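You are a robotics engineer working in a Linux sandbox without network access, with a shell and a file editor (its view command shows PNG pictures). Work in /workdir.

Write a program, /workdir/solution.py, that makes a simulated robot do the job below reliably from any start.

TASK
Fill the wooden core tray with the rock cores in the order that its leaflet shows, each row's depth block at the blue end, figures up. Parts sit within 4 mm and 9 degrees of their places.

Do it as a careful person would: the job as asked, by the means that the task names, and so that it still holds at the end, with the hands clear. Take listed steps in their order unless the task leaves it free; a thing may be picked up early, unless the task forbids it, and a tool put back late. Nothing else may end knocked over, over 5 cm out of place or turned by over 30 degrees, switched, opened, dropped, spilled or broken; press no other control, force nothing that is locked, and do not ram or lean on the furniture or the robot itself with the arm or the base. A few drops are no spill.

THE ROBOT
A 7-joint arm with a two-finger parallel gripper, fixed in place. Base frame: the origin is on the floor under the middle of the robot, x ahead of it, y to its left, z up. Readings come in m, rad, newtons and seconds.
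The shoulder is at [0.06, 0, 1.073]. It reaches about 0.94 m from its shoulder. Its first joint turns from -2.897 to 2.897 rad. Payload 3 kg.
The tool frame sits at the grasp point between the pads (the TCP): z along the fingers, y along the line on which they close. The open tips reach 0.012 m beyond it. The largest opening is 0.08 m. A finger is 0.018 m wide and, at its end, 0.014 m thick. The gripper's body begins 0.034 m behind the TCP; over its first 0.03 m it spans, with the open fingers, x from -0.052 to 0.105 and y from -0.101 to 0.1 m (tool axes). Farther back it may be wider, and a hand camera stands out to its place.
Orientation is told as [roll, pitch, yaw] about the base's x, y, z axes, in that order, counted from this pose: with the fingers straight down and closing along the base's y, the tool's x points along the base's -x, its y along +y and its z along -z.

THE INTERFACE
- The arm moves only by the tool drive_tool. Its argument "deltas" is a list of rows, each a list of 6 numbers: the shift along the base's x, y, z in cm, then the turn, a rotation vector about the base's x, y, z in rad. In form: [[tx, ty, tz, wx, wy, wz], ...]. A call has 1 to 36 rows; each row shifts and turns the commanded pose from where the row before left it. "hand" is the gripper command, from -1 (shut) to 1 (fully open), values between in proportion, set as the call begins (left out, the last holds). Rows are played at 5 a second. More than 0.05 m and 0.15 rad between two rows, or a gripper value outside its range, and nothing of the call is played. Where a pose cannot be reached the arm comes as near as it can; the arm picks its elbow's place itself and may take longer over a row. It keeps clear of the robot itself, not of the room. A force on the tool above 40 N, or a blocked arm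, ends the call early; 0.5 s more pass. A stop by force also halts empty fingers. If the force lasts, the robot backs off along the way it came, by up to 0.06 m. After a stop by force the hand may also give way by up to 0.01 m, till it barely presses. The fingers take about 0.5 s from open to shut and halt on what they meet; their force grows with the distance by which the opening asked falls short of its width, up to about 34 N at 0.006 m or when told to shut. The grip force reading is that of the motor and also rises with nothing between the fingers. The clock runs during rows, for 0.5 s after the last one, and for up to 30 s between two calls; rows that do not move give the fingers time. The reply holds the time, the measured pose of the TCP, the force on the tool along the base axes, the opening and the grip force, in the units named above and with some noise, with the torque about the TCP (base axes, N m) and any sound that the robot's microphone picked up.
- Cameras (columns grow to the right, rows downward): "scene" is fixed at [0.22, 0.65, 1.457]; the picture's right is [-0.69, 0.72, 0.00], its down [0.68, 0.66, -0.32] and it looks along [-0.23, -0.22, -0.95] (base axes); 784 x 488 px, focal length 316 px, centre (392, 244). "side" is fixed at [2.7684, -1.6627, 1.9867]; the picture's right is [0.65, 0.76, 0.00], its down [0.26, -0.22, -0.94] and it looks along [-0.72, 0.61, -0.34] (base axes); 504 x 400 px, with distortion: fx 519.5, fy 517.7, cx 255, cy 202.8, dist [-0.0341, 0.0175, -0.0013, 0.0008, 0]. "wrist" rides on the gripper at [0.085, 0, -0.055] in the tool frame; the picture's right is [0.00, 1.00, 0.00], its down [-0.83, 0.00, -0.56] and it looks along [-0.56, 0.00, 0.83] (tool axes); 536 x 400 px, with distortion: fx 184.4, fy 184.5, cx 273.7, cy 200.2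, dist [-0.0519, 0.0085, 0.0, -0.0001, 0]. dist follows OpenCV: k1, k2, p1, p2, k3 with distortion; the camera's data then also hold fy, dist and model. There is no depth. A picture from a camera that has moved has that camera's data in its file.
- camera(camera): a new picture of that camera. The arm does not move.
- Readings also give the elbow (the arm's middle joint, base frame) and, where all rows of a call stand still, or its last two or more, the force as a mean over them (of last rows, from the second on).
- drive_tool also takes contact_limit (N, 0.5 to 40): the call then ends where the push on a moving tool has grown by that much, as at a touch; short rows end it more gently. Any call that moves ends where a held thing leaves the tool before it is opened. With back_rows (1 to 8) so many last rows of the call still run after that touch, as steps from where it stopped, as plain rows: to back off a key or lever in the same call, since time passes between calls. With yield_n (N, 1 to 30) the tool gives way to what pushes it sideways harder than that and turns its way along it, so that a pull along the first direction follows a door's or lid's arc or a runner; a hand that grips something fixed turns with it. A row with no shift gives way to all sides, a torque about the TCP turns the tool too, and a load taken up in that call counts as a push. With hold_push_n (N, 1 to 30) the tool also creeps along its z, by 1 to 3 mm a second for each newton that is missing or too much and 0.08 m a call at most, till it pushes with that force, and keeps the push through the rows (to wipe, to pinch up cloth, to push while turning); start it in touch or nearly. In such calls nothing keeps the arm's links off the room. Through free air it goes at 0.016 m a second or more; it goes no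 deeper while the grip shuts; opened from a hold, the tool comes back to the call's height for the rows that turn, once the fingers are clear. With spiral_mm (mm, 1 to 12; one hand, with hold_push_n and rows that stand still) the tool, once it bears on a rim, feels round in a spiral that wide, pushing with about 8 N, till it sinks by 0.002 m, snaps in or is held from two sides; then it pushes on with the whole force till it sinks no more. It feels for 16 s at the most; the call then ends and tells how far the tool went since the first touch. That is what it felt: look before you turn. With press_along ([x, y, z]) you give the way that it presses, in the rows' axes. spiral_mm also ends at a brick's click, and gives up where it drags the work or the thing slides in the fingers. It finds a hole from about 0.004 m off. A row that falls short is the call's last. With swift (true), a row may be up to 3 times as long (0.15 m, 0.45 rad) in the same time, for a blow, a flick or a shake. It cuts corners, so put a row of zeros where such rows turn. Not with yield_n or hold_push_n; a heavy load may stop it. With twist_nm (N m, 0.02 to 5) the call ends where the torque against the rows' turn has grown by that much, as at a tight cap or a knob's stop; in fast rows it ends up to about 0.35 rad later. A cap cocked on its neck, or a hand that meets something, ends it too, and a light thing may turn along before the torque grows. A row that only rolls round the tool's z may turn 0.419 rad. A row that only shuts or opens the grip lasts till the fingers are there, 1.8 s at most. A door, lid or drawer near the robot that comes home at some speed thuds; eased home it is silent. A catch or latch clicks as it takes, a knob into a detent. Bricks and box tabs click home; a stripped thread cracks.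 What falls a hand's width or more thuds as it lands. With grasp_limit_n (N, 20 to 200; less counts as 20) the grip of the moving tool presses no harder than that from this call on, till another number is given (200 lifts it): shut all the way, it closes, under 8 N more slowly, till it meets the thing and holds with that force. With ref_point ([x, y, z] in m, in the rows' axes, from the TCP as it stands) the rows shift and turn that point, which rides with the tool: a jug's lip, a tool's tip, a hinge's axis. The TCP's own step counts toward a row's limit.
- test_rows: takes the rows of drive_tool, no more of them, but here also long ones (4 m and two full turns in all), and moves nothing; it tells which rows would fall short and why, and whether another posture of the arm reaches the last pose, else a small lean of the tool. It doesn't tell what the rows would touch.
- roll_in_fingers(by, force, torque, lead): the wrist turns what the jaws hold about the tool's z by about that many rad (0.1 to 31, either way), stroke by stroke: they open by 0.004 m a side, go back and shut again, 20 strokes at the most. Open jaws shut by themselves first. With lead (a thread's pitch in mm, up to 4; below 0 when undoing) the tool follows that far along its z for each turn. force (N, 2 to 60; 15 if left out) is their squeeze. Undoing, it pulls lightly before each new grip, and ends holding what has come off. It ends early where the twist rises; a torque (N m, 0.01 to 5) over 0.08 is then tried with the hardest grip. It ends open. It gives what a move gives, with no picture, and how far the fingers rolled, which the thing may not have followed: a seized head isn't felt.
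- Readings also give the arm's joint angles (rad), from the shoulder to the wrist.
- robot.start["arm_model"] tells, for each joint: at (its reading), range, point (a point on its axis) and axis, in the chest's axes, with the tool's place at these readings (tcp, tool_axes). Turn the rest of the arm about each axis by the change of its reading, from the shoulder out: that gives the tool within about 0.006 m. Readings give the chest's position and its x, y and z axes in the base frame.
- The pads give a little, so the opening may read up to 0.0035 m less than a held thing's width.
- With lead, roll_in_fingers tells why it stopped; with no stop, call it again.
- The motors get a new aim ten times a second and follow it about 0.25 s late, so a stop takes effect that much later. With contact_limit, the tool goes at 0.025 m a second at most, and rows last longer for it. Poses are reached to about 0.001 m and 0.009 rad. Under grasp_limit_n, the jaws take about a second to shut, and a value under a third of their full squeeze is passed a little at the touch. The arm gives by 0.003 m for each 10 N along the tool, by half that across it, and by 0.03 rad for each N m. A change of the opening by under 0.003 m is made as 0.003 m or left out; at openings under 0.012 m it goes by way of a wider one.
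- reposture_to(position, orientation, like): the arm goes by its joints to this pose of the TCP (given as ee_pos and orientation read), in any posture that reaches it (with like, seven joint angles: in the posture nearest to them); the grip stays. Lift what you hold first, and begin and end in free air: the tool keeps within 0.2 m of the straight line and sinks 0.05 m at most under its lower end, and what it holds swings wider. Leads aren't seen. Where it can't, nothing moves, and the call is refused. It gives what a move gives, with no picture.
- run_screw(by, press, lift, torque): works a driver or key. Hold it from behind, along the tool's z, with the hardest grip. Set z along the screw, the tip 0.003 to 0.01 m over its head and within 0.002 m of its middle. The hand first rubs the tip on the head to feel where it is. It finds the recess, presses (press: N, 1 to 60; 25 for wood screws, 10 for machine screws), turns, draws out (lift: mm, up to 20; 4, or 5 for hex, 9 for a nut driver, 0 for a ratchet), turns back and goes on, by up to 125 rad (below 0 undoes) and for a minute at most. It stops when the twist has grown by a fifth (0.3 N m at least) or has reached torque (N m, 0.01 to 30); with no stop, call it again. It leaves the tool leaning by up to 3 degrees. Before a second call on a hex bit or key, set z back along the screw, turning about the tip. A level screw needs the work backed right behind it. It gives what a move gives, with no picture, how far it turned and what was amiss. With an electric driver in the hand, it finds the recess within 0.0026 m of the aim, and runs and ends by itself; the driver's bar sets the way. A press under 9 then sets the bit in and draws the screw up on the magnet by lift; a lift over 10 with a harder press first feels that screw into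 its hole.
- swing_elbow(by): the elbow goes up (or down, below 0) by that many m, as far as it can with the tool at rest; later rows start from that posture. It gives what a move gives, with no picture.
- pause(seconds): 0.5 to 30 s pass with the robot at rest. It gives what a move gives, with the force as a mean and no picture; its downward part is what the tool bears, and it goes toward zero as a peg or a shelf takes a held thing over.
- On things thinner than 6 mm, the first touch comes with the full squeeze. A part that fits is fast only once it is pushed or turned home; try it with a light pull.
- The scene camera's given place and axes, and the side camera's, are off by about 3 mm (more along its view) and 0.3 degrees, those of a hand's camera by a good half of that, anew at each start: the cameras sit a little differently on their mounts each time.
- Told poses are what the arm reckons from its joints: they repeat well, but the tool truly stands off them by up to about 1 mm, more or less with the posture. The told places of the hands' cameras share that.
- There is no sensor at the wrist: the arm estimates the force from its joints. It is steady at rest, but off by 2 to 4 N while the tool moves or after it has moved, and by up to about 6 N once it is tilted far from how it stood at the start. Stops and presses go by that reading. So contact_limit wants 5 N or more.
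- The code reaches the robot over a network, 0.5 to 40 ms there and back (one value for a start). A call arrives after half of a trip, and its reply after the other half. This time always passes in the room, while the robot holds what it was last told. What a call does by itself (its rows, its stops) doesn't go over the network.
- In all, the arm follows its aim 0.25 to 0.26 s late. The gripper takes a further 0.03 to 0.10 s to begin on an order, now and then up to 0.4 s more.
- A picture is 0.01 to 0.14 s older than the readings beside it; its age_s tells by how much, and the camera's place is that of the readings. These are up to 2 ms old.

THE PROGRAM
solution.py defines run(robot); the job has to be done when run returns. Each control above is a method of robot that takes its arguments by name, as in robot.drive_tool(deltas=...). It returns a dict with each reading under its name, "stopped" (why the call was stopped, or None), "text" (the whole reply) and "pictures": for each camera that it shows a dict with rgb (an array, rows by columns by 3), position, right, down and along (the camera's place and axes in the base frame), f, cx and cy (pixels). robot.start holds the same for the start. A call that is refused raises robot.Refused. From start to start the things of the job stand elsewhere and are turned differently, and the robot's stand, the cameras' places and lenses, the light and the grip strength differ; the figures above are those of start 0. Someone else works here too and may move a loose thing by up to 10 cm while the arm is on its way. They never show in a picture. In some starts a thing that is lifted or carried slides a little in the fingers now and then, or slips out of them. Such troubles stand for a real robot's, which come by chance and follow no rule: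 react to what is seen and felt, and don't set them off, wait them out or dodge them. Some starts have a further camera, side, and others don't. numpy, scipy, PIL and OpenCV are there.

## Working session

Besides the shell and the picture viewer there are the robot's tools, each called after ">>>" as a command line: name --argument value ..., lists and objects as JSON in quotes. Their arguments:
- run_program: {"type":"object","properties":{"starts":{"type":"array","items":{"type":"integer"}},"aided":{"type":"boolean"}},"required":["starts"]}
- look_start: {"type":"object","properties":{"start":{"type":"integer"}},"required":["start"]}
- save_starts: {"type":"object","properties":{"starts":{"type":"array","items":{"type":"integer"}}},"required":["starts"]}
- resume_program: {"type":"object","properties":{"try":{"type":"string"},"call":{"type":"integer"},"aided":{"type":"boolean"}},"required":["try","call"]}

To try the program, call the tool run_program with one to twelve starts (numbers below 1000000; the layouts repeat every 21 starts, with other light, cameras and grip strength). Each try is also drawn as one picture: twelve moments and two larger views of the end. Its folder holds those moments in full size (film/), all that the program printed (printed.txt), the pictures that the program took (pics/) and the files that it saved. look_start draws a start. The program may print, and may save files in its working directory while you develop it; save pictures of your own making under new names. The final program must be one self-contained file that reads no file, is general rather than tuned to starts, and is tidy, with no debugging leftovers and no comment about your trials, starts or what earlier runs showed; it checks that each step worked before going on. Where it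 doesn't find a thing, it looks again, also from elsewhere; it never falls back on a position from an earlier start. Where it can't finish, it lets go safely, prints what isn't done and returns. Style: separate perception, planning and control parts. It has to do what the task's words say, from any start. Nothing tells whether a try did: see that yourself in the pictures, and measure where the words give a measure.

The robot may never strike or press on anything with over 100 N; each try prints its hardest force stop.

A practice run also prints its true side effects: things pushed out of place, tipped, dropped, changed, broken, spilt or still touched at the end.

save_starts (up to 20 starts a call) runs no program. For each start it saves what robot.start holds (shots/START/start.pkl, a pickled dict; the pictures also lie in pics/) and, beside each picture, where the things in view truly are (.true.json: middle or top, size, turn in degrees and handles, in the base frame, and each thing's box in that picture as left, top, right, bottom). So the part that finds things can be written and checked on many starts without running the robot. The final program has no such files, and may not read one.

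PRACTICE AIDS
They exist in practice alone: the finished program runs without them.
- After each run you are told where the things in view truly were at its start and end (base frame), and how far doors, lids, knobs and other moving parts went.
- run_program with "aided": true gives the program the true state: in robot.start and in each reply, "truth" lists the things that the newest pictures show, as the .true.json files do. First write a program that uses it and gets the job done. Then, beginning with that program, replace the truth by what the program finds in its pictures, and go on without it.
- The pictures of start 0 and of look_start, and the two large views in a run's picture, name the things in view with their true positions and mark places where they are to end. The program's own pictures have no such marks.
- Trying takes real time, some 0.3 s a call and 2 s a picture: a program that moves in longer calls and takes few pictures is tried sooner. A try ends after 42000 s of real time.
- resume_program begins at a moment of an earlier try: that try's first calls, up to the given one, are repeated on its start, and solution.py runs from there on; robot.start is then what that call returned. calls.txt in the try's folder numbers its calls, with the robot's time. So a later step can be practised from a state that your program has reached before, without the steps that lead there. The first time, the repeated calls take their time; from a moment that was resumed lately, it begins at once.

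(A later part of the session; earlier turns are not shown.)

```bash
cd /workdir/dev; cat src/i_planner.py
```

```text
# ======================================================================================
# Planning: views, grasps and routes
# ======================================================================================

FULL_GAP = 0.08
TOOL_DOWN = np.diag([-1.0, 1.0, -1.0])
CARRY_Z = TABLE_Z + 0.064  # whatever travels stays above this
STEEPEST = np.radians(50)  # the hand leans no farther
WORK_AREA = np.array([(-0.56, -0.23), (0.62, 0.42)])  # of the table, in the tray's frame at the start
HAND_BODY = np.vstack([
    Box((0.023, 0.102, 0.013), (0, 0, -0.047)).surface(0.018),
    Box((0.033, 0.102, 0.025), (0, 0, -0.085)).surface(0.03),
    Box((0.039, 0.024, 0.031), (0.064, 0, -0.079)).surface(0.02),  # camera
    Box((0.016, 0.036, 0.033), (-0.037, 0, -0.077)).surface(0.018),
    Box((0.060, 0.060, 0.080), (0, 0, -0.190)).surface(0.05),  # wrist
])
HAND_CORNERS = HAND_BODY[ConvexHull(HAND_BODY).vertices]
LEAFLET_STAND = Box(LEAFLET_HALF + (0.004, 0.004, 0.08), -0.078 * Z)

# Camera places for measuring the tray: x, y, z in its frame, the hand's turn and its lean.
TRAY_VIEWS = ((0, -0.03, 0.28, 1.57, -0.3), (0, -0.05, 0.22, 1.57, 0.4), (-0.14, 0, 0.2, 0.25, 0),
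              (0, 0.06, 0.22, 4.41, -0.3), (0.14, 0, 0.2, 3.14, 0))


def finger_points(gap):
    levels = np.array([0.0122, 0.006, 0, -0.006, -0.013, -0.021, -0.033])
    thickness = np.interp(-levels, *np.transpose(FINGER_PROFILE) * [[-1], [1]])
    return np.array([(x * FINGER_HALF_WIDTH, side * (gap / 2 + share * thick), z)
                     for z, thick in zip(levels, thickness)
                     for x, side, share in itertools.product((-1, 0, 1), (-1, 1), (0, 0.5, 1))])


def placed(points, p, R):
    """The points of a frame, for each of its poses p, R."""
    return p[:, None] + points @ R.transpose(0, 2, 1)


def cheapest(costs, surcharge, chunk=60):
    """Index of the least cost plus surcharge, which is worked out only where it may matter."""
    best, least = None, np.inf
    order = np.argsort(costs)
    for start in range(0, len(order), chunk):
        indices = order[start:start + chunk]
        if costs[indices[0]] >= least:
            break
        totals = costs[indices] + surcharge(indices)
        if totals.min() < least:
            best, least = indices[totals.argmin()], totals.min()
    return best


class Grasp:
    """A way to take a part: the tool's pose and opening, and how the part then sits in the tool."""

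    def __init__(self, part, tool, width, opening):
        self.part, self.tool, self.width, self.opening = part, tool, width, opening
        grip = tool.inverse() @ part.pose
        if part.is_core and abs(grip.R[1, 0]) > 0.7:
            grip.R = frame(X, -Z)
        elif part.is_core:
            top = unit(np.cross(grip.R[:, 0], Y))
            grip.R = frame(Y, -top * np.sign(top[2] + 1e-9))
        if grip.R[0, 0] < 0:
            grip.R = grip.R * (-1, -1, 1)
        self.grip = grip

    def load(self):
        return self.grip.outer(self.part.shape.surface())

    def upper_side(self):
        """The side of the part, in the tool's axes, that is to be up when it is set down."""
        sides = np.vstack([self.grip.R.T, -self.grip.R.T])
        return sides[2] if sides[2, 2] < -0.55 else sides[sides[:, 2].argmin()]

    def sequel(self):
        """In the tool's frame, the next grasp once the part is set down, and the angle by which it leans."""
        up, (axis, _, top) = self.upper_side(), self.grip.R.T
        aside, lean = axis if abs(up @ top) > 0.5 else top, STEEPEST * (up @ top < 0.5)
        back = np.cos(lean) * up + np.sin(lean) * aside
        height = self.part.shape.extent(up @ self.grip.R) - 0.01 * (not lean)
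        return Pose(self.grip.p + up * height, frame(np.cross(up, aside), -back)), lean

    def suits_tray(self):
        """Whether the part, so held, can be let go just above the tray's floor."""
        tips = self.grip.inner(finger_points(self.width))
        drop = DIVIDER_TOP - self.part.place[2] - tips[:, 2].min()
        beside_wall = tips[tips[:, 2] + self.part.place[2] + max(drop, 0) < END_TOP, 0] + self.part.place[0]
        return (abs(self.grip.R[1, 1]) > 0.9 and self.grip.R[2, 2] < -0.94 and drop < 0.007
                and np.all(np.abs(beside_wall) < ROW_LENGTH / 2))


class Planner:
    """Chooses tool poses that the arm can reach and that keep the hand off the things of the scene."""

    def __init__(self, scene, reach, camera):
        self.scene, self.reach, self.camera = scene, reach, camera
        self.failures = []  # tool poses at which something went wrong

    def _handicap(self, p, R):
        """The cost of poses p, R that are out of reach, nearly so, or like ones that have failed."""
        costs = 60 * np.maximum(self.reach.span(p, R) - 0.705, 0)
        costs += 5 * np.maximum(np.abs(self.reach.twist(p, R) - np.mean(TWIST_RANGE)) - 2.65, 0)
        for pose in self.failures:
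            costs += 1.5 * (np.einsum("nij,ij->n", R, pose.R) > 2.9) * (norm(p - pose.p) < 0.04)
        over_table = p[:, 2] + (R[:, 2] @ HAND_CORNERS.T).min(1) > TABLE_Z
        return np.where(self.reach.allows(p, R) & over_table, costs, np.inf)

    def _distance(self, points, without, within=0.04):
        """For each row of points, how far they stay from the bodies and from the walls round the table."""
        scene = self.scene
        flat = scene.table.inner(points)[..., :2]
        low, high = np.minimum(WORK_AREA[0], scene.span[0] - 0.11), np.maximum(WORK_AREA[1], scene.span[1] + 0.11)
        least = np.minimum(flat[..., 0] - low[0], (high - flat).min(-1)).min(1) + 0.015
        rows = np.broadcast_to(np.arange(len(points))[:, None], points.shape[:2])
        least = np.minimum(least, Body(LEAFLET_STAND, scene.leaflet.pose).distance(points).min(1))
        bodies = scene.bodies(scene.leaflet, *without)
        low = points[..., 2] < max(body.pose.p[2] for body in bodies) + 0.05 + within
        points, rows = points[low], rows[low]
        for body in bodies:
            near = dot(points - body.pose.p, points - body.pose.p) < (norm(body.shape.half) + within) ** 2
            np.minimum.at(least, rows[near], body.distance(points[near]))
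        return least

    def clearance(self, p, R, fingers, without=(), floor=np.inf):
        """The hand's clearance at poses p, R. Under the fingers, the ground is no higher than `floor`."""
        body, fingers = placed(HAND_BODY, p, R), placed(fingers, p, R)
        ground = self.scene.ground.height
        return np.min([self._distance(body, without) - 0.002,
                       self._distance(fingers, without),
                       (body[..., 2] - ground(body)).min(1),
                       4 * (fingers[..., 2] - np.minimum(ground(fingers), floor)).min(1),
                       norm((body - self.reach.shoulder)[..., :2]).min(1) - 0.14], 0)

    # ---- views ----

    def tray_view(self, x, y, z, yaw, lean):
        R = self.scene.tray.pose.R @ turn(Z * yaw) @ turn(-Y * lean) @ TOOL_DOWN
        p = self.scene.tray.pose.outer(np.array([x, y, z])) - R @ self.camera.p
        while self.reach.span(p, R) > 0.68:
            p = p - 0.01 * self.reach.outward(p)
        return self.reach.pose(p, R[:, 2], np.clip(self.reach.twist(p, R), *TWIST_RANGE))

    def vantage(self, target, way, distance, like):
        """A pose, turned much as `like`, whose camera sees the target from about `way` and `distance`."""
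        yaw, lean, down, aside, farther = lattice(np.arange(24) * np.pi / 12, (-0.6, -0.3, 0, 0.3, 0.6),
                                                  (0.1, 0.3, 0.5), (-0.35, 0, 0.35), (1, 1.3, 1.7)).T
        R = turn((yaw + bearing(like.R[:, 1]))[:, None] * Z) @ turn(lean[:, None] * Y) @ TOOL_DOWN
        sights = np.einsum("nij,nj->ni", R, unit(np.column_stack([-np.sin(down), aside, np.cos(down)])))
        p = target - sights * distance * farther[:, None] - R @ self.camera.p
        costs = (norm(sights + way) + 0.3 * np.abs(lean) + 0.3 * np.abs(aside) + farther
                 + 0.15 * np.abs(self.reach.twist(p, R) - self.reach.twist(like.p, like.R)) + self._handicap(p, R))
        costs[(self.reach.span(p, R) > 0.69) | (p[:, 2] < CARRY_Z + 0.035)] = np.inf
        fingers = finger_points(FULL_GAP)
        best = cheapest(costs, lambda k: np.where(self.clearance(p[k], R[k], fingers) > 0.018, 0, np.inf))
        return None if best is None else Pose(p[best], R[best])

    # ---- grasps ----

    @staticmethod
    def _closings(part):
        """Lines along which the fingers may close on the part, with its width there and a cost."""
        axis = part.pose.R[:, 0]
        if not part.is_core:
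            return [(part.pose.R[:, k], 2 * BLOCK_HALF[k], float(k != 1))
                    for k in range(3) if abs(part.pose.R[2, k]) < 0.72]
        if abs(axis[2]) > 0.9:
            return [(unit(np.cross(heading(a), axis)), 2 * CORE_RADIUS, 0) for a in np.arange(8) * np.pi / 8]
        side = unit(np.cross(Z, axis))
        closings = [(turn(axis * roll) @ side, 2 * CORE_RADIUS, 1.5 * abs(roll) + 6 * roll ** 2)
                    for roll in np.linspace(-0.4, 0.4, 9)]
        if part.length < FULL_GAP - 0.006:
            closings += [(turn(Z * yaw) @ axis, part.length, 1.3 + 8 * abs(yaw)) for yaw in (0, -0.13, 0.13)]
        return closings

    def _grasp_options(self, part):
        """Arrays of tool places, tool axes, widths, openings and costs."""
        options = []
        top = part.pose.R[:, 2]
        toppled = abs(part.pose.R[2, 0]) > 0.9 if part.is_core else top[2] < 0.7
        for (line, width, cost), sign in itertools.product(self._closings(part), (-1, 1)):
            y = sign * line
            up = unit((Z if toppled or abs(top @ y) > 0.7 else top) @ (np.eye(3) - np.outer(y, y)))
            ahead = np.cross(up, y)
            high, long = part.shape.extent(up @ part.pose.R), part.shape.extent(ahead @ part.pose.R)
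            if part.is_core and not toppled:
                rises, shift = np.array([0.006, 0.0075, 0.009]), 0
            else:
                rises, shift = high - np.array([0.007, 0.012, 0.004, 0.001]), 0.003
            shifts = [shift] + [s for s in (0, -0.007, 0.007, -0.014, 0.014, -0.022, 0.022) if abs(s) < long - 0.008]
            pitch, along, rise, margin = lattice(
                np.linspace(-STEEPEST, STEEPEST, 21), np.unique(shifts), rises, (0.007, 0.004, 0.002)).T
            back = np.outer(np.cos(pitch), up) + np.outer(np.sin(pitch), ahead)
            p = part.pose.p + np.outer(along, ahead) + np.outer(rise, up)
            opening = np.minimum(width + 2 * margin, FULL_GAP)
            costs = cost + 30 * np.abs(along - shift) + 150 * np.abs(rise - rises[0]) + 0.0012 / margin
            if not toppled:
                costs += 1.5 * np.abs(pitch) + (np.abs(pitch) > 0.2) + 0.2 * (np.abs(pitch) > 0.01)
            else:
                rights = np.abs(np.sin(pitch)) if part.is_core or top[2] < -0.7 else back @ top
                costs += np.where(rights > 0.7, 4 * (1 - rights), 4 + 1.5 * np.abs(pitch))
            options.append((p, frame(y, -back), np.full(len(p), width), opening, costs))
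        return [np.concatenate(column) for column in zip(*options)]

    def grasp(self, part, without=()):
        """The best grasp of the part; None if there is none."""
        p, R, widths, openings, costs = self._grasp_options(part)
        costs += self._handicap(p, R) + 0.03 * np.abs(self.reach.twist(p, R) - 1.2)
        costs[~self.reach.allows(p + 0.06 * Z, R)] = np.inf
        fingers = {opening: finger_points(opening) for opening in np.unique(openings)}

        def surcharge(k):
            points = np.array([fingers[opening] for opening in openings[k]])
            room = np.min([self.clearance(p[k] + lift * Z, R[k], points, (part, *without), part.bottom() + 0.005)
                           for lift in (0, 0.012, 0.06)], 0)
            room = np.minimum(room, part.distance(placed(HAND_BODY, p[k], R[k])).min(1) + 0.002)
            return np.where(room > -0.0005, 300 * np.maximum(0.004 - room, 0), np.inf)

        best = cheapest(costs, surcharge)
        return None if best is None else Grasp(part, Pose(p[best], R[best]), widths[best], openings[best])

    def hindrance(self, part):
        """A neighbour that is best taken away so that the part can be grasped; None if dragging is better."""
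        movable = [other for other in self.scene.neighbours(part, 0.035) if self.grasp(other)]
        movable.sort(key=lambda other: (self.scene.is_seated(other), self.grasp(part, [other]) is None))
        if movable and not (self.scene.is_seated(movable[0]) and self.drag(part)):
            return movable[0]
        return None

    def _free_spots(self, part, near, wanted):
        """Bare spots of the table, and a cost for how far each is from `near` and from having the room wanted."""
        scene = self.scene
        spots = scene.ground.grid[::3, ::3].reshape(-1, 3)
        flat, radius = scene.table.inner(spots)[:, :2], norm((spots - self.reach.shoulder)[:, :2])
        inside = np.minimum(flat - WORK_AREA[0], WORK_AREA[1] - flat).min(1) - 0.02 * (1 + part.is_core)
        usable = (inside > 0) & (radius > 0.3) & (radius < 0.74) & scene.ground.is_bare(spots)
        spots = spots[usable]
        room = self._distance(spots[:, None] + 0.02 * Z, [part], wanted)
        costs = (2.5 * norm(spots - near) + norm(spots - scene.tray.pose.p) + 2.5 * np.maximum(1 - room / wanted, 0)
                 + 15 * np.maximum(0.07 - inside[usable], 0) + 4 * np.maximum(0.42 - radius[usable], 0))
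        return spots[room > 0.025], costs[room > 0.025]

    def set_down(self, grasp, tool):
        """A tool pose that stands the held part on a free spot, right way up or ready to be righted."""
        scene, part, grip = self.scene, grasp.part, grasp.grip
        up, (sequel, next_lean) = grasp.upper_side(), grasp.sequel()
        pitch = np.arctan2(up[0], -up[2])
        spots, spot_costs = self._free_spots(part, tool.p, 0.12 if max(next_lean, abs(pitch)) > 0.5 else 0.06)
        tipping = np.arctan2(*part.shape.extent(np.array([np.cross(Y, up), up]) @ grip.R))
        leans = np.unique(np.minimum(np.linspace(0, 0.62 * tipping, 4), abs(pitch)))  # from which it drops level
        spot, yaw, lean = lattice(np.arange(len(spots)), np.arange(16) * np.pi / 8, leans).T
        spot, upright = spot.astype(int), scene.table.R @ turn(yaw[:, None] * Z) @ TOOL_DOWN

        def standing(R):
            return spots[spot] + part.shape.extent((R @ grip.R)[:, 2])[:, None] * Z - R @ grip.p, R

        p, R = standing(upright @ turn((pitch - np.sign(pitch) * lean)[:, None] * Y))
        level_p, level_R = standing(upright @ turn(pitch * Y))
        tools = [(p, R), (level_p + level_R @ sequel.p, level_R @ sequel.R)]
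        costs = spot_costs[spot] + 5 * lean + 0.1 * np.abs(self.reach.twist(p, R) - self.reach.twist(tool.p, tool.R))
        costs += sum(self._handicap(at + lift * Z, axes) for at, axes in tools for lift in (0, 0.07))
        fingers = finger_points(np.clip(grasp.width + 0.014, 0.05, FULL_GAP))

        def surcharge(k):
            load = placed(grasp.load(), p[k], R[k])
            around = load + 0.012 * unit(load - load.mean(1, keepdims=True))
            hand = np.array([self.clearance(at[k] + 0.002 * Z, axes[k], fingers, [part]) for at, axes in tools])
            return (np.where(hand > 0.003, 100 * np.maximum(0.008 - hand, 0), np.inf).sum(0)
                    + 150 * np.maximum(0.03 - self._distance(load, [part]), 0)
                    + 10 * np.mean(~scene.ground.is_bare(around), 1))

        best = cheapest(costs, surcharge)
        return None if best is None else Pose(p[best], R[best])

    def _drag_steps(self, part):
        """Steps that take a seated part to its place, or another towards where it can be grasped; best first."""
        tray, points = self.scene.tray.pose, part.bulk()
        if self.scene.is_seated(part):
            along = self.scene.misfit(part)[0][0]
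            return [-along * tray.R[:, 0]] if abs(along) > 0.002 else []
        ways = np.array([tray.R @ heading(angle) for angle in np.arange(16) * np.pi / 8])
        ends = at_height(part.pose.p, part.bottom() + 0.025) + 0.025 * ways
        ways = ways[np.argsort(0.1 * norm(ends - tray.p) - self._distance(ends[:, None], [part]).clip(0, 0.06))]
        touching = min(self._distance(points[None], [part])[0], 0) - 0.002
        steps = []
        for length in (0.012, *np.arange(0.025, 0.25, 0.025)):
            ways = ways[self._distance(points + length * ways[:, None], [part]) > touching]
            if length > 0.02:
                steps = steps or list(length * ways)
                good = [way for way in ways if self.grasp(part.at(part.pose.shifted(length * way)), [part])]
                if good:
                    return [min(length, 0.06) * way for way in good] + steps
        return steps

    def drag(self, part):
        """Tool poses between which the shut fingers drag the part by its top; None if they cannot."""
        yaw, lean = lattice(np.arange(16) * np.pi / 8, (0, 0.3, 0.6)).T
        R = self.scene.tray.pose.R @ turn(yaw[:, None] * Z) @ TOOL_DOWN @ turn(lean[:, None] * Y)
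        fingers = finger_points(0)
        p = at_height(part.pose.p, 2 * part.pose.p[2] - part.bottom()) - np.outer((R[:, 2] @ fingers.T).min(1), Z)
        for step in self._drag_steps(part):
            room = np.min([self.clearance(p + share * step, R, fingers, [part]) for share in (0, 0.5, 1)], 0)
            costs = self._handicap(p, R) + lean + np.where(room > 0, 100 * np.maximum(0.004 - room, 0), np.inf)
            if np.isfinite(costs.min()):
                start = Pose(p[costs.argmin()], R[costs.argmin()])
                return start, start.shifted(step)
        return None

    def seat(self, grasp, x, lift=0.0):
        """The tool pose that has the held part at x in its row, `lift` over its seat or as low as it goes."""
        part = grasp.part
        tips = grasp.grip.inner(finger_points(grasp.width))[:, 2].min()
        z = max(part.place[2] + lift, DIVIDER_TOP + 0.0019 - tips)
        return self.scene.tray.pose @ Pose((x, part.place[1], z)) @ grasp.grip.inverse()

    def lowering(self, grasp, nudge):
        """Tool poses that take the held part down into its row, `nudge` off where it would go.

        It goes down well clear of what is next to it and is then moved along the row, shoving on a
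        neighbour that is a little in its way. It ends a little towards the blue end, which leaves
        room for the row's last core."""
        part, clear = grasp.part, 0.004
        low, high = self.scene.room_for(part)
        wall = (ROW_LENGTH - part.length) / 2
        x = np.clip(low + 0.0005, part.place[0] - 0.0008, part.place[0])
        x = np.clip(x, -wall + 0.0015, wall - 0.0015) + nudge
        entry = np.clip(np.clip(x, -wall + clear, wall - clear), low + clear, high - clear)
        if high - low < 2 * clear:
            entry = (low + high) / 2 + nudge
        lift = END_TOP - FLOOR_TOP + 0.003 if abs(entry) > wall - clear + 0.001 else 0.017
        *way, seat = [self.seat(grasp, *station) for station in ((entry, 0.044), (entry, lift), (x, lift), (x, 0))]
        outward = 0 if part.is_core else 0.001 * np.sign(part.place[1])  # keeps the finger off the middle block
        return [*way, seat.shifted(outward * self.scene.tray.pose.R[:, 1])]

    # ---- routes ----

    def raised(self, tool, points):
        """The pose straight above, at which the hand and the given points of the tool are at carrying height."""
        return tool.shifted(Z * max(CARRY_Z - tool.outer(np.vstack([points, HAND_BODY]))[:, 2].min(), 0))

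    def route(self, start, goal, points):
        """Stations that lead to the goal, with a detour towards the robot or upward where needed.

        A hand that leans outward is set upright on the way, or the forearm might roll over."""
        routes, table = [], self.scene.table
        detours = ((0, 0), (0, 0.02), (0.05, 0), (0.1, 0), (0.05, 0.04), (0.16, 0.01), (0, 0.07),
                   (0.1, 0.07), (0.22, 0.03), (0.16, 0.12), (0.05, 0.25))
        leaning_out = max(self.reach.outward(end.p) @ end.R[:, 2] for end in (start, goal)) > 0.35
        winding = leaning_out and (norm(start.p - goal.p) > 0.1 or start.R[:, 2] @ goal.R[:, 2] < 0.95)
        for (back, up), upright in itertools.product(detours, (winding, not winding)):
            vias = [end.shifted(up * Z - np.clip(table.inner(end.p)[1] + 0.04, 0, back) * table.R[:, 1])
                    for end in (start, goal)]
            if upright:
                middle = self.reach.between(*vias, 0.5)
                vias.insert(1, self.reach.pose(middle.p, -Z, self.reach.twist(middle.p, middle.R)))
            stations = [via for via in vias if min(norm(via.p - start.p), norm(via.p - goal.p)) > 0] + [goal]
            poses = [start] + self.reach.path([start, *stations], 0.02)
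            p, R = np.array([pose.p for pose in poses]), np.array([pose.R for pose in poses])
            room = self.clearance(p, R, points)
            least = room.min() - 0.006 * (not self.reach.allows(p[2:-1], R[2:-1]).all())
            if least == room.min() >= min(0.009, room[0] - 0.001, room[-1] - 0.001):
                return stations
            routes.append((min(least, 0.006), stations))
        return max(routes, key=lambda route: route[0])[1]
```

```bash
cd /workdir/dev; cat src/k_control.py src/m_job.py; cat rec.py
```

```text
# ======================================================================================
# Control
# ======================================================================================

TOUCH = 8.0  # N by which the force grows at a touch


class Setback(Exception):
    """A step did not go as planned; `lasting` if trying again at once is unlikely to help."""

    def __init__(self, reason, lasting=False):
        super().__init__(reason)
        self.lasting = lasting


class Arm:
    """Moves the tool, works the fingers and takes pictures."""

    def __init__(self, robot):
        self.robot = robot
        self._read(robot.start)
        chest = Pose(robot.start["chest position"], np.transpose(robot.start["chest axes"]))
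        self.reach = Reach(chest.outer(np.array(robot.start["arm_model"]["point"][1])))
        self.camera = self.tool.inverse() @ camera_pose(robot.start["pictures"]["wrist"])
        self.mount = Pose()
        self.home, self.home_joints = self.tool, self.joints

    def _read(self, reply):
        self.tool = Pose(reply["ee_pos"], Rotation.from_euler("xyz", reply["orientation"]).as_matrix() @ TOOL_DOWN)
        self.gap = reply["finger_gap"]
        self.joints = np.array(reply["joint angles"])
        self.stopped = reply["stopped"]

    def _command(self, control, **options):
        try:
            self._read(control(**options))
        except self.robot.Refused as refusal:
            raise Setback(f"a move was refused ({refusal})") from refusal

    def _drive(self, rows, gap=None, **options):
        if gap is not None:
            options["hand"] = 2 * min(gap / FULL_GAP, 1) - 1
        self._command(self.robot.drive_tool, deltas=rows.tolist(), **options)

    def _play(self, poses, **options):
        """Drives through the poses; False if the arm was stopped or fell short."""
        calls = int(np.ceil(len(poses) / 36))
        for indices in np.array_split(np.arange(len(poses)), calls):
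            leg = [self.tool] + [poses[i] for i in indices]
            rows = np.array([np.r_[100 * (b.p - a.p), turn_vector(b.R @ a.R.T)]
                             for a, b in itertools.pairwise(leg)])
            rows /= np.maximum(1, np.maximum(norm(rows[:, :3]) / 4.95, norm(rows[:, 3:]) / 0.149))[:, None]
            self._drive(rows, **options)
            miss = self.tool.step_to(leg[-1])
            if self.stopped or norm(miss[:3]) > 0.006 or norm(miss[3:]) > 0.05:
                return False
        return True

    def move(self, *stations, stride=0.045, **options):
        poses = self.reach.path([self.tool, *stations], stride)
        return self._play(poses + poses[-1:], **options)

    def feel_to(self, *stations):
        """Moves slowly and stops at a touch."""
        return self.move(*stations, stride=0.005, contact_limit=TOUCH)

    def wipe_to(self, pose):
        """Moves level while pressing down lightly."""
        level = Pose(at_height(pose.p, self.tool.p[2]), pose.R)
        self.move(level, stride=0.003, hold_push_n=TOUCH, press_along=[0, 0, -1])

    def is_wound_up(self):
        """Whether the upper arm or the forearm has rolled over, which brings joints near their ends."""
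        return abs(self.joints[2]) > 1.8 or (abs(self.joints[4]) > 2.3 and self.joints[5] < 0)

    def unwind(self):
        """Lifts the hand and takes up the posture of the start again, facing the way it does now."""
        outward = self.reach.outward(self.tool.p)
        self.move(self.tool.shifted(0.12 * Z - 0.2 * max(norm(self.tool.p[:2]) - 0.4, 0) * outward), stride=0.02)
        swing = turn_vector(turn_onto(self.reach.outward(self.home.p), outward))[2]
        goal = self.reach.swung(self.home, swing)
        self._command(self.robot.reposture_to, position=goal.p.tolist(),
                      orientation=Rotation.from_matrix(goal.R @ TOOL_DOWN).as_euler("xyz").tolist(),
                      like=(self.home_joints + swing * np.eye(7)[0]).tolist())

    def set_gap(self, gap):
        self._drive(np.zeros((3 if gap else 4, 6)), gap)

    def overview(self):
        return View(self.robot.camera(camera="scene")["pictures"]["scene"])

    def look(self):
        view = View(self.robot.camera(camera="wrist")["pictures"]["wrist"])
        view.pose = view.told @ self.mount
        view.cover_hand(self.tool, self.gap)
        return view


# ======================================================================================
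# The job
# ======================================================================================

ROUNDS, TRIES = 4, 9  # rounds of filling and inspecting, and tries for each part in a round


class Job:
    """Brings the parts into the tray one by one and checks each step."""

    def __init__(self, robot):
        self.arm = Arm(robot)
        self.scene = Scene()
        self.planner = Planner(self.scene, self.arm.reach, self.arm.camera)
        self.held = None

    # ---- moving about ----

    def setback_at(self, pose, reason):
        self.planner.failures.append(pose)
        return Setback(reason)

    def tool_points(self):
        """Points of the fingers and of what they hold."""
        return np.vstack([finger_points(self.arm.gap), self.held.load() if self.held else finger_points(FULL_GAP)])

    def check_grip(self):
        if self.held and self.arm.gap < self.held.width - 0.008:
            part, self.held = self.held.part, None
            part.last_seen = at_height(self.arm.tool.p, TABLE_Z + CORE_RADIUS)
            raise Setback(f"the {part.name} left the fingers")

    def rise(self):
        goal = self.planner.raised(self.arm.tool, self.tool_points())
        if goal.p[2] > self.arm.tool.p[2] + 0.002:
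            self.arm.move(goal, stride=0.012)
        self.check_grip()

    def follow_route(self, goal):
        stations = self.planner.route(self.arm.tool, goal, self.tool_points())
        arrived = self.arm.move(*stations, stride=0.02) if self.held else self.arm.move(*stations, gap=FULL_GAP)
        self.check_grip()
        if self.arm.stopped:
            raise self.setback_at(goal, f"the arm was {self.arm.stopped}")
        return arrived

    def travel(self, goal):
        self.rise()
        if not self.follow_route(goal) or self.arm.is_wound_up():
            self.arm.unwind()
            self.check_grip()
            if not self.follow_route(goal):
                raise self.setback_at(goal, "the arm fell short")

    # ---- looking ----

    def look(self):
        view = self.scene.palette.label(self.arm.look())
        if self.held:
            view.cover(self.arm.tool.outer(self.held.load()))
        return view

    def look_at(self, target, way=Z, distance=0.16, like=None):
        """A list with a view of the target; empty if the camera cannot be brought there."""
        pose = self.planner.vantage(target, unit(way), distance, like or self.arm.tool)
        if pose is None:
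            return []
        self.travel(pose)
        return [self.look()]

    def look_round(self, target, distance=0.2):
        """Views of the target from three sides."""
        ways = [Z + 0.5 * self.scene.table.R @ heading(angle) for angle in (0.4, -1.57, 2.7)]
        return [view for way in ways for view in self.look_at(target, way, distance)]

    def spot_tray(self):
        """Finds the tray roughly, if need be with the arm swung aside."""
        arm = self.arm
        for swing in (0, 0.4, -0.4, 0.8, -0.8):
            if swing:
                arm.move(arm.reach.swung(arm.home.shifted(-0.08 * arm.reach.outward(arm.home.p)), swing), stride=0.02)
            for take in (arm.overview, arm.look):
                pose = find_tray(take())
                if pose is not None:
                    return pose
        raise Setback("the tray is nowhere to be seen")

    def measure_tray(self):
        """Measures the tray, the wrist camera's mount, the light and the leaflet."""
        scene = self.scene
        for _ in range(3):
            scene.tray.pose, self.arm.mount, views = self.spot_tray(), Pose(), []
            for place in TRAY_VIEWS:
                self.arm.move(self.planner.tray_view(*place), gap=FULL_GAP)
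                views.append(self.arm.look())
            scene.palette = Palette(scene.tray, views)
            views = [scene.palette.label(view) for view in views]
            for shift in (0.02, 0.01):
                scene.search_tray(views, shift)
                self.arm.mount, fit = calibrate_mount(scene.tray, views)
            if fit > 0.65:
                scene.table, scene.leaflet = scene.tray.pose, find_leaflet(scene.tray, views)
                return views
        raise Setback("the tray could not be measured")

    def remeasure_tray(self):
        scene = self.scene
        for shift in (0.02, 0.12, 0.12):
            views = self.look_round(scene.tray.pose.p, 0.25)
            scene.search_tray(views, shift)
            if scene.refit_tray(views) > 0.65:
                return views
        raise Setback("the tray could not be measured")

    def survey(self, views, offset=0.0):
        """Looks over the whole table."""
        scene = self.scene
        for x, y in ((0.27, -0.15), (0.47, -0.12), (0.42, 0.08), (0, -0.15),
                     (-0.25, -0.15), (-0.47, -0.12), (-0.45, 0.12), (-0.28, 0.1)):
            target = scene.table.outer(np.array([x, y, 0.02]) * (1 + offset, 1 + 3 * offset, 1))
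            views = views + self.look_at(target, Z + 2 * offset * scene.table.R[:, 0], 0.24)
        scene.leaflet = find_leaflet(scene.tray.at(scene.table), views, scene.leaflet)
        scene.review(views)

    def take_stock(self, part):
        """Looks at all that is round a part, and all over the table if the part is not there."""
        spot = part.last_seen if part.pose is None else part.pose.p
        if spot is not None:
            views = self.look_round(spot)
            if sum(map(self.scene.tray_has_moved, views)) > 1:
                views += self.remeasure_tray()
            self.scene.review(views)
        for offset in (0, 0.25):
            if part.pose is None:
                self.survey(self.remeasure_tray(), offset)
        if part.pose is None:
            raise Setback(f"the {part.name} is nowhere to be seen", lasting=True)

    def confirm(self, part, views):
        if not views or not self.scene.confirm(part, views):
            raise Setback(f"the {part.name} is not where it was")

    def examine(self, part, views):
        """Measures a part and its neighbours, and finds out on which face a block has its figures."""
        scene = self.scene
        self.confirm(part, views)
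        for face in [] if part.is_core else scene.orient_block(part, views):
            views = views + self.look_at(part.pose.p, face + 0.9 * Z)
            if not scene.orient_block(part, views):
                break
        for other in scene.neighbours(part, 0.045):
            good = [view for view in views if scene.shows(view, other)]
            if good:
                self.confirm(other, good)
        scene.ground.update(views[-1], scene.bodies())
        return views

    def check_seat(self, part):
        views = self.look_at(part.pose.p, distance=0.15)
        if views and self.scene.tray_has_moved(views[0]):
            self.remeasure_tray()
        self.examine(part, views)

    def inspect(self):
        """Measures the tray and all that is in it from close by."""
        scene = self.scene
        spots = ((-0.11, 0.03, 0.03), (-0.08, -0.03, 0.03), (0, 0, 0.03), (0.08, 0.03, 0.03), (0.08, -0.03, 0.03))
        views = [view for spot in spots for view in self.look_at(scene.tray.pose.outer(np.array(spot)))]
        scene.search_tray(views, 0.01)
        scene.refit_tray(views)
        scene.review(views)
        for part in scene.in_tray():
            if not part.is_core:
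                scene.orient_block(part, views)

    # ---- handling ----

    def approach(self, part):
        """Brings the hand over the part; gives the grasp that the last look bears out, if there is one."""
        planner = self.planner
        grasp = planner.grasp(part)
        views = self.examine(part, self.look_at(part.pose.p, like=grasp and grasp.tool))
        for count in range(3):
            grasp = planner.grasp(part)
            if grasp is None:
                break
            above = planner.raised(grasp.tool.shifted(0.03 * Z), finger_points(FULL_GAP))
            miss = self.arm.tool.step_to(above)
            if count and norm(miss[:3]) < 0.02 and norm(miss[3:]) < 0.3:
                break
            self.travel(above)
            if count < 2:
                views, before = views + [self.look()], part.pose.p
                if self.scene.shows(views[-1], part, steepness=0.3):
                    self.confirm(part, views[-1:])
                if norm(part.pose.p - before) > 0.008:
                    raise Setback(f"the {part.name} has moved")
                self.confirm(part, views)
        return grasp

    def close_on(self, grasp):
        arm, part = self.arm, grasp.part
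        above = self.planner.raised(grasp.tool.shifted(0.03 * Z), finger_points(FULL_GAP))
        arm.move(above, above, above, gap=grasp.opening)
        arm.feel_to(grasp.tool)
        if norm(arm.tool.p - grasp.tool.p) > 0.0035:
            raise self.setback_at(grasp.tool, f"the hand met something on its way to the {part.name}")
        arm.set_gap(0)
        if abs(arm.gap - grasp.width) > 0.0045:
            arm.set_gap(grasp.opening)
            raise self.setback_at(grasp.tool, f"the fingers did not close on the {part.name}")
        grasp.grip.p = arm.tool.inner(part.pose.p) * (1, 0, 1)
        self.held = grasp
        self.scene.lose(part)

    def let_go(self, spare):
        grasp, self.held = self.held, None
        grasp.part.pose = self.arm.tool @ grasp.grip
        for extra in (0, 0.003):
            if self.arm.gap < grasp.width + 0.002:
                self.arm.set_gap(grasp.width + spare + extra)
        self.rise()

    def put_aside(self):
        """Stands the held part on a free spot, to be taken anew."""
        arm, grasp = self.arm, self.held
        self.rise()
        goal = self.planner.set_down(grasp, arm.tool) or grasp.tool
        self.travel(self.planner.raised(goal, self.tool_points()))
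        lowest = arm.tool.outer(grasp.load())[:, 2].min()
        self.scene.refit_held(grasp, self.scene.palette.label(arm.look()), arm.tool)
        arm.feel_to(goal.shifted(Z * max(lowest - arm.tool.outer(grasp.load())[:, 2].min() - 0.001, 0)))
        self.check_grip()
        self.let_go(0.008)
        self.examine(grasp.part, self.look_round(grasp.part.pose.p, 0.17))

    def put_in(self):
        """Lowers the held part into its row; False if it has to be put aside instead."""
        scene, planner, arm, grasp = self.scene, self.planner, self.arm, self.held
        part, nudge = grasp.part, 0
        for count in range(3):
            self.travel(planner.seat(grasp, part.place[0], CARRY_Z - TABLE_Z - FLOOR_TOP))
            view = scene.palette.label(arm.look())
            if not scene.refit_held(grasp, view, arm.tool) or not grasp.suits_tray():
                return False
            view.cover(arm.tool.outer(grasp.load()))
            if count == 2 or scene.tray_has_moved(view):
                scene.recheck(self.remeasure_tray())
                self.travel(planner.seat(grasp, part.place[0], CARRY_Z - TABLE_Z - FLOOR_TOP))
            top, *way, seat = planner.lowering(grasp, nudge)
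            if arm.move(top, stride=0.01) and arm.feel_to(*way):
                arm.feel_to(seat)
            self.check_grip()
            short = arm.tool.p[2] - seat.p[2]
            if short < 0.006:
                self.let_go(0.004)
                part.pose = Pose(at_height(part.pose.p, scene.tray.pose.outer(part.place)[2]), scene.tray.pose.R)
                return True
            on_end_wall = abs(short - END_TOP + FLOOR_TOP) < 0.005
            nudge += -0.0012 * np.sign(part.place[0]) if on_end_wall else 0.0008
        return False

    def slide(self):
        """Slides the held part, which lies in its row, to its place."""
        x = self.scene.tray.pose.inner(self.arm.tool.outer(self.held.grip.p))[0]
        place = self.held.part.place[0]
        self.arm.feel_to(self.planner.seat(self.held, np.clip(x, place - 0.0006, place + 0.0006), 0.001))
        self.check_grip()
        self.let_go(0.004)

    def take_away(self, part):
        """Puts a part aside, or makes room for doing so."""
        grasp = self.approach(part)
        if grasp is None:
            return self.drag(part)
        self.close_on(grasp)
        self.put_aside()

    def drag(self, part):
        stroke = self.planner.drag(part)
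        if stroke is None:
            raise Setback(f"the {part.name} cannot be grasped", lasting=True)
        start, end = stroke
        self.travel(self.planner.raised(start, finger_points(FULL_GAP)))
        self.arm.set_gap(0)
        self.arm.feel_to(start.shifted(-0.002 * Z))
        if norm(self.arm.tool.p - start.p) > 0.005:
            raise self.setback_at(start, f"the hand met something on its way to the {part.name}")
        self.arm.wipe_to(end)
        part.pose = part.pose.shifted(0.7 * (end.p - start.p))
        self.take_stock(part)

    def bring(self, part):
        """One step that takes the part towards its place."""
        scene = self.scene
        if scene.strays(part):
            return self.take_away(scene.strays(part)[0])
        grasp = self.approach(part)
        if scene.is_placed(part):
            return
        seated = scene.is_seated(part)
        if seated and not (grasp and grasp.suits_tray()) and self.planner.drag(part):
            return self.drag(part)
        if grasp is None:
            other = self.planner.hindrance(part)
            return self.take_away(other) if other else self.drag(part)
        self.close_on(grasp)
        if seated and grasp.suits_tray():
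            self.slide()
        elif not (grasp.suits_tray() and self.put_in()):
            return self.put_aside()
        self.check_seat(part)

    # ---- the whole job ----

    def work_round(self):
        """Works on the first part that is not in its place, until none is left that is worth a try."""
        tries, upset = dict.fromkeys(self.scene.parts, 0), False
        while part := next((part for part in self.scene.undone() if tries[part] < TRIES), None):
            tries[part] += 1
            try:
                if self.held:
                    self.put_aside()
                if upset or part.pose is None:
                    self.take_stock(part)
                upset = False
                self.bring(part)
            except Setback as setback:
                print(f"Setback: {setback}.")
                upset = True
                tries[part] += TRIES // 2 * setback.lasting

    def fill(self):
        attempt(self.survey, self.measure_tray())
        for _ in range(ROUNDS):
            self.work_round()
            if attempt(self.inspect) and not self.scene.undone():
                break

    def stand_clear(self):
        """Sets down what the hand may still hold, and lifts the hand off the table."""
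        arm = self.arm
        if self.held:
            arm.feel_to(arm.tool.shifted(Z * (TABLE_Z - arm.tool.outer(self.held.load())[:, 2].min())))
            self.let_go(0.008)
        self.rise()
        arm.move(arm.tool.shifted(0.05 * Z), stride=0.02)


def attempt(step, *arguments):
    """Takes a step and tells whether it went through."""
    try:
        step(*arguments)
    except Setback as setback:
        print(f"Setback: {setback}.")
        return False
    return True


def run(robot):
    job = Job(robot)
    attempt(job.fill)
    attempt(job.stand_clear)
    undone = ", ".join(part.name for part in job.scene.undone())
    print(f"Not in place: {undone}." if undone else "All depth blocks and cores are in their places.")


# ---- development only: recording ----
import pickle as _pickle, traceback as _tb, time as _time
_run = run
class _Rec:
    def __init__(s, robot):
        s._r = robot; s.start = robot.start; s.Refused = robot.Refused; s.log = []; s._keep('start', {}, robot.start)
    def _keep(s, name, kw, r):
        d = dict(r); d['pictures'] = {c: {k: (cv2.imencode('.png', np.asarray(v))[1] if k == 'rgb' else v) for k, v in p.items()} for c, p in r.get('pictures', {}).items() if c != 'side'}
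        s.log.append((name, kw, d))
    def __getattr__(s, name):
        def call(**kw):
            if len(s.log) > 1100: raise RuntimeError('dev cap')
            r = getattr(s._r, name)(**kw); s._keep(name, kw, r); return r
        return call
_REC = None
_LINES = []
def _dbg(*a):
    _LINES.append('[%d] ' % (len(_REC.log) - 1) + ' '.join(str(np.round(x, 4).tolist()) if isinstance(x, (np.ndarray, float, np.floating)) else str(x) for x in a))
def run(robot):
    global _REC
    _REC = _Rec(robot); del _LINES[:]; t0 = _time.process_time()
    try:
        _run(_REC)
    finally:
        if _JOB and _JOB[-1].scene.tray.pose: _dbg('FINAL', ' '.join('%s %s' % (_short(p), p.pose and _mm(_JOB[-1].scene.misfit(p)[0])[:2].tolist()) for p in _JOB[-1].scene.parts)); _snap(None, _JOB[-1].arm)
        _dbg('cpu', _time.process_time() - t0)
        _pickle.dump(_REC.log, open('log.pkl', 'wb')); open('dbg.txt', 'w').write('\n'.join(_LINES) + '\n')

_TRUE = {}
def _tname(p):
    if not p.is_core: return p.name
    ls = sorted(c[1] for r in PLAN for c in r[1:] if c[0] == p.material)
    k = int(np.argmin(np.abs(np.array(ls) - p.length)))
    return {1: [''], 2: ['short ', 'long '], 3: ['short ', 'medium ', 'long ']}[len(ls)][k] + p.material + ' core'
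def _err(p, pose=None):
    pose = pose or p.pose
    if pose is None: return 'none'
    for n, kw, d in _REC.log[::-1][:6]:
        for t in d.get('truth', []):
            if t['name'] == _tname(p): return 'err %s' % np.round((pose.p - t['centre']) @ pose.R * 1000, 1).tolist()
    return ''
def _hook(owner, name, after):
    f = owner[name] if isinstance(owner, dict) else getattr(owner, name)
    def g(*a, **k):
        r = f(*a, **k)
        try: after(r, *a, **k)
        except Exception: _dbg(_tb.format_exc())
        return r
    if isinstance(owner, dict): owner[name] = g
    else: setattr(owner, name, g)
_EV = []
def _short(p): return p.material[:4] + ('%.0f' % (p.length * 1000) if p.is_core else '')
def _mm(v): return np.round(np.array(v) * 1000, 1)
_hook(globals(), 'evidence', lambda r, *a: _EV.append(round(float(r), 2)))
_hook(globals(), 'lettering', lambda r, b, f, *a: r is not None and _dbg('     lettering', np.round(b.pose.R @ f, 1), round(float(r), 3)))
_hook(globals(), 'calibrate_mount', lambda r, t, v: _dbg('calib', r[1], _mm(r[0].p), t.pose.p, np.degrees(bearing(t.pose.R[:, 0]))))
_hook(globals(), 'find_leaflet', lambda r, *a: _dbg('leaflet', r and r.pose.p))
def _conf(r, s, p, v):
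    _dbg('     confirm', _short(p), r, len(v), _EV[-2:], _err(p)); del _EV[:]
_hook(Scene, 'confirm', _conf)
_hook(Scene, 'review', lambda r, s, v: (_dbg('review', len(v), 'missing', [_short(p) for p in s.missing()]), _EV.clear()))
_hook(Scene, 'refit_tray', lambda r, s, v: _dbg('refit_tray', r, s.tray.pose.p, np.degrees(bearing(s.tray.pose.R[:, 0]))))
_hook(Scene, 'tray_has_moved', lambda r, s, *a: r and _dbg('TRAY MOVED'))
_rh = Scene.refit_held
def _refit(s, g, v, t):
    a = t @ g.grip; del _EV[:]; r = _rh(s, g, v, t); b = t @ g.grip
    _dbg('  held', r, _EV[-3:], _mm(a.step_to(b))[[0, 2, 4]], _err(g.part, b)); del _EV[:]; _note('held', part=_short(g.part), exp=(a.p, a.R), found=(b.p, b.R)); return r
Scene.refit_held = _refit
_hook(Arm, 'wipe_to', lambda r, a, p: _dbg('DRAGGED', _mm(a.tool.p - p.p)))
_hook(Job, 'close_on', lambda r, j, g: _dbg('PICKED', _short(g.part), 'tilt %.0f' % np.degrees(np.arccos(min(1, -g.tool.R[2, 2]))), 'w', _mm([g.width, g.opening, j.arm.gap]), 'grip', _mm(g.grip.p), 'twist %.1f' % j.arm.reach.twist(g.tool.p, g.tool.R), 'direct', g.suits_tray()))
_hook(Job, 'put_in', lambda r, j: r or _dbg('PUT_IN FAILED'))
_hook(Planner, 'set_down', lambda r, pl, g, t: _dbg('ASIDE', _short(g.part), r and pl.scene.table.inner(r.p)))
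_hook(Arm, 'unwind', lambda r, a: _dbg('UNWOUND', a.joints))
_hook(Job, 'slide', lambda r, j: _dbg('SLID'))
_hook(Job, 'check_seat', lambda r, j, p: _dbg('SEAT', _short(p), _mm(j.scene.misfit(p)[0]), '%.1f deg' % np.degrees(j.scene.misfit(p)[1])))
_hook(Setback, '__init__', lambda r, s, *a, **k: _dbg('SETBACK', *a))
_hook(Arm, '_play', lambda r, a, poses, **k: r or _dbg('  short', a.stopped, _mm(a.tool.p - poses[-1].p)))
_JOB = []
_hook(Job, '__init__', lambda r, j, *a: _JOB.append(j))
def _note(key, **k): _REC.log[-1][2].setdefault('notes', {})[key] = k
def _snap(r, arm):
    j = _JOB[-1]; f = lambda b: None if b is None or b.pose is None else (b.pose.p, b.pose.R)
    _note('state', mount=(arm.mount.p, arm.mount.R), tray=f(j.scene.tray), leaflet=f(j.scene.leaflet), parts=[f(p) for p in j.scene.parts], tint=j.scene.palette and j.scene.palette.tint)
_hook(Arm, 'look', _snap)
```

```bash
cd /workdir/dev; cat replay.py; cat b7.py; cat mk.py; ls ../runs | tail -30; ls ../runs/019_start68; tail -5 ../runs/019_start68/calls.txt; cat ../runs/019_start68/printed.txt | tail; free -m
```

```text
import pickle,cv2,numpy as np,glob
from lib import *
import util
def log(run):
    L=pickle.load(open(glob.glob(f'/workdir/runs/{run}/**/log.pkl',recursive=True)[0],'rb'))
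    for n,kw,d in L:
        for p in d['pictures'].values(): p['rgb']=cv2.imdecode(p['rgb'],1)
    return L
class Fake:
    def __init__(s,L): s.start=L[0][2]
def views(run,only=None):
    L=log(run) if isinstance(run,str) else run; arm=Arm(Fake(L)); V=[]
    for i,(n,kw,d) in enumerate(L):
        if 'ee_pos' in d: arm._read(d)
        if n=='camera' and 'wrist' in d['pictures'] and (only is None or i in only):
            v=View(d['pictures']['wrist']); v.cover_hand(arm.tool,arm.gap); v.call=i; v.tool=arm.tool; v.gap=arm.gap; v.truth={t['name']:t for t in d.get('truth',[])}; V.append(v)
    return arm,View(L[0][2]['pictures']['scene']),V
BLOCK_COLOURS=("red","yellow","white")
def true_body(t):
    w=t['name'].split(); yaw=np.radians(t['yaw'])
    if w[-1]=='block': b=Body(Box(BLOCK_HALF),Pose(t['centre'],turn(Z*(yaw+np.pi/2)))); b.colour=w[0]
    else: b=Body(Cylinder(t['size'][0]),Pose(t['centre'],turn(Z*yaw))); b.colour=w[-2]
    b.name=t['name']; return b
S6=[0,2,3,4,6,7,12,13,14,18,19]
def crop(v,bodies,others=(),size=260,margin=1.5,col=((255,0,255),(0,255,255),(0,255,0)),img=None):
    b=bodies[0]; px=v.project(b.pose.outer(b.shape.surface())); c=(px.min(0)+px.max(0))/2; h=np.ptp(px,axis=0).max()*margin
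    k=size/h; M=np.array([[k,0,size/2-k*c[0]],[0,k,size/2-k*c[1]]])
    im=cv2.warpAffine(np.clip(v.rgb if img is None else img,0,255).astype(np.uint8),M,(size,size),flags=cv2.INTER_CUBIC)
    for j,b in enumerate(bodies):
        o=Outline(v,b,others,spacing=max(1,9/k))
        for p in o.pixels: cv2.circle(im,tuple(np.round((M[:,:2]@p+M[:,2])*16).astype(int).tolist()),10,col[min(j,len(col)-1)],-1,cv2.LINE_AA,4)
    return im
def survey(s):
    cal=pickle.load(open('/workdir/dev/cal6.pkl','rb')); TB=pickle.load(open('/workdir/dev/tb6.pkl','rb'))
    arm,sc,V=views(f'006_start{s}')
    tp,tR,mp,mR=cal[s]; tray=Body(TrayShape(),Pose(tp,tR))
    for v in V: v.pose=v.told@Pose(mp,mR)
    B=[true_body(t) for t in util.truth(s).values() if t['name'].split()[-1] in('core','block')]
    for b in B: b.pose=Pose(*TB[s][b.name])
    return arm,sc,V,tray,B
def short(p): return p.material[:4]+('%.0f'%(p.length*1000) if p.is_core else '')
def tname(p):
    if not p.is_core: return p.name
    ls=sorted(c[1] for r in PLAN for c in r[1:] if c[0]==p.material); k=int(np.argmin(np.abs(np.array(ls)-p.length)))
    return {1:[''],2:['short ','long '],3:['short ','medium ','long ']}[len(ls)][k]+p.material+' core'
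def state(L,calls):
    """scene as known just before the last of these camera calls, and the labelled views"""
    arm,sc,V=views(L,calls); st=L[calls[-1]][2]['notes']['state']; S=Scene(); f=lambda x:x and Pose(*x)
    S.tray.pose=S.table=f(st['tray']); S.leaflet=st['leaflet'] and Body(Box(LEAFLET_HALF),f(st['leaflet']))
    for p,x in zip(S.parts,st['parts']):
        if x: S._accept(p,f(x),1)
    S.palette=Palette.__new__(Palette); S.palette.tint=st['tint']
    for v in V: v.pose=v.told@f(st['mount']); S.ground.update(S.palette.label(v),S.bodies())
    S.by={short(p):p for p in S.parts}; S.arm=arm
    return S,V
def first(run):
    L=pickle.load(open(f'/tmp/first/{run}.pkl','rb'))
    for n,kw,d in L:
        for p in d['pictures'].values(): p['rgb']=cv2.imdecode(p['rgb'],1)
    return L
"""tray measurement and survey, replayed"""
from replay import *
import os,time,sys
for f in sorted(os.listdir('/tmp/first')):
    if not f.startswith(tuple(sys.argv[1:]) or ''): continue
    L=first(f[:-4]); arm,sc,V=views(L[:29]); S=Scene(); t0=time.process_time()
    if 'scene' not in L[1][2]['pictures'] or len(V)!=13: print(f,'odd'); continue
    S.tray.pose=find_tray(View(L[1][2]['pictures']['scene'])); S.palette=Palette(S.tray,V[:5]); [S.palette.label(v) for v in V]; o=[]
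    for sh in (.02,.01):
        S.search_tray(V[:5],sh); m,fit=calibrate_mount(S.tray,V[:5]); o.append(round(float(fit),2))
    b=[round(float(blue_end_fit(S.tray.at(S.tray.pose@Pose(s)),V[:5])),2) for s in (0*X,WALL*X,-WALL*X,WALL*Y,ROW_PITCH*Y)]
    for v in V: v.pose=v.told@m
    S.table=S.tray.pose; S.leaflet=find_leaflet(S.tray,V); S.review(V); T={}
    for v in V: T.update(v.truth)
    print(f[:-4],o,b,np.round(S.tray.pose.p,4),[short(p) for p in S.missing()],[(short(p),round(norm(p.pose.p-T[tname(p)]['centre'])*1e3)) for p in S.parts if p.pose and tname(p) in T and norm(p.pose.p-T[tname(p)]['centre'])>.004],'%.0fs'%(time.process_time()-t0))
"""keeps the first 30 calls of each run in a small file"""
import pickle,glob,os
os.makedirs('/tmp/first',exist_ok=True)
for f in sorted(glob.glob('/workdir/runs/0[1-9][0-9]_*/log.pkl')):
    r=f.split('/')[-2]; o=f'/tmp/first/{r}.pkl'
    if not os.path.exists(o) and r[:3] not in('012','010'): pickle.dump(pickle.load(open(f,'rb'))[:30],open(o,'wb'))
016_start33
016_start38
016_start39
016_start42
016_start47
016_start48
017_start36
018_start50
018_start53
018_start56
018_start58
018_start59
018_start61
019_start63
019_start64
019_start65
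019_start66
019_start67
019_start68
019_start69
019_start70
019_start72
019_start73
019_start75
019_start76
020_start72
021_start72
022_start72
023_start72
024_start66
calls.txt
film
film.png
pics
printed.txt
solution.py
24 44.3 s camera
25 46.5 s drive_tool
26 46.5 s camera
27 48.4 s drive_tool
28 48.4 s camera
               total        used        free      shared  buff/cache   available
Mem:            3984         335        2929          13         951        3649
Swap:              0           0           0
```

```bash
cd /workdir/dev; cp -r src src_v6; grep -n "likeness\|hints\|\.rgb\|blueness\|on_level" src/*.py | grep -v "tray_likeness"
```

```text
src/c_view.py:29:        self.rgb = np.asarray(picture["rgb"], np.float32)
src/c_view.py:34:        self.size = np.array(self.rgb.shape[1::-1])
src/c_view.py:36:        red, green, blue = np.log(self.rgb + 12).transpose(2, 0, 1)
src/c_view.py:40:        self.blueness = cv2.GaussianBlur(blue - red, (0, 0), 0.7)
src/c_view.py:41:        self.likeness, self.hints, self._slants = {}, {}, {}
src/c_view.py:72:    def on_level(self, pixels, z):
src/e_furniture.py:21:    blue = mean(view.blueness, BLUE_TOP) - mean(view.blueness, np.vstack([walls, BLUE_TOP * (-1, 1, 1)]))
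src/e_furniture.py:28:    blue = np.concatenate([sample(view.likeness["blue"], at[view.shows(at)]) for view, at in zip(views, places)])
src/e_furniture.py:33:    """The most tray-like pose near a guess, and its likeness."""
src/e_furniture.py:40:        best, place = trials[likeness.argmax()], places[likeness.argmax()]
src/e_furniture.py:41:    return Pose(at_height(place, TABLE_Z), turn(Z * place[2])), likeness.max()
src/e_furniture.py:49:    neutral = np.percentile(view.blueness, 85)
src/e_furniture.py:50:    labels, _ = ndimage.label(view.shows(pixels) & (sample(view.blueness, pixels) > neutral + 0.2))
src/f_parts.py:17:        rgb = np.vstack([sample(view.rgb, at[view.shows(at)]) for view, at in zip(views, places)])
src/f_parts.py:23:        rgb = cv2.GaussianBlur(view.rgb, (0, 0), 0.8) / self.tint
src/f_parts.py:36:        view.likeness = {material: (odds[material] + 0.7 * odds.get(LOOK_ALIKES.get(material), 0)) / total
src/f_parts.py:39:        bright = cv2.morphologyEx(bright * view.likeness["white"], cv2.MORPH_CLOSE, np.ones((7, 7)))
src/f_parts.py:41:        figures = cv2.blur(figures * cv2.erode(cv2.blur(view.likeness["white"], (7, 7)), np.ones((5, 5))), (7, 7))
src/f_parts.py:43:        view.hints = dict(view.likeness, white=white)
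src/f_parts.py:66:    deep, inside, outside = sample(view.likeness[material], rings)
src/f_parts.py:99:        hint = sample(view.hints[material], pixels) * (weight > 0)
src/f_parts.py:132:        middle, likeness = view.project(part.pose.p), view.likeness[part.material]
src/f_parts.py:133:        inside.extend(sample(likeness, middle + 0.7 * (outline.pixels - middle)))
src/f_parts.py:136:        outside.extend(sample(likeness, beyond) ** 2 * (3 - 2 * outline.hits()) * bare * (part.material != "white"))
src/g_scene.py:27:        vote = sample(view.likeness["white"] - view.likeness["wood"], pixels[seen])
```

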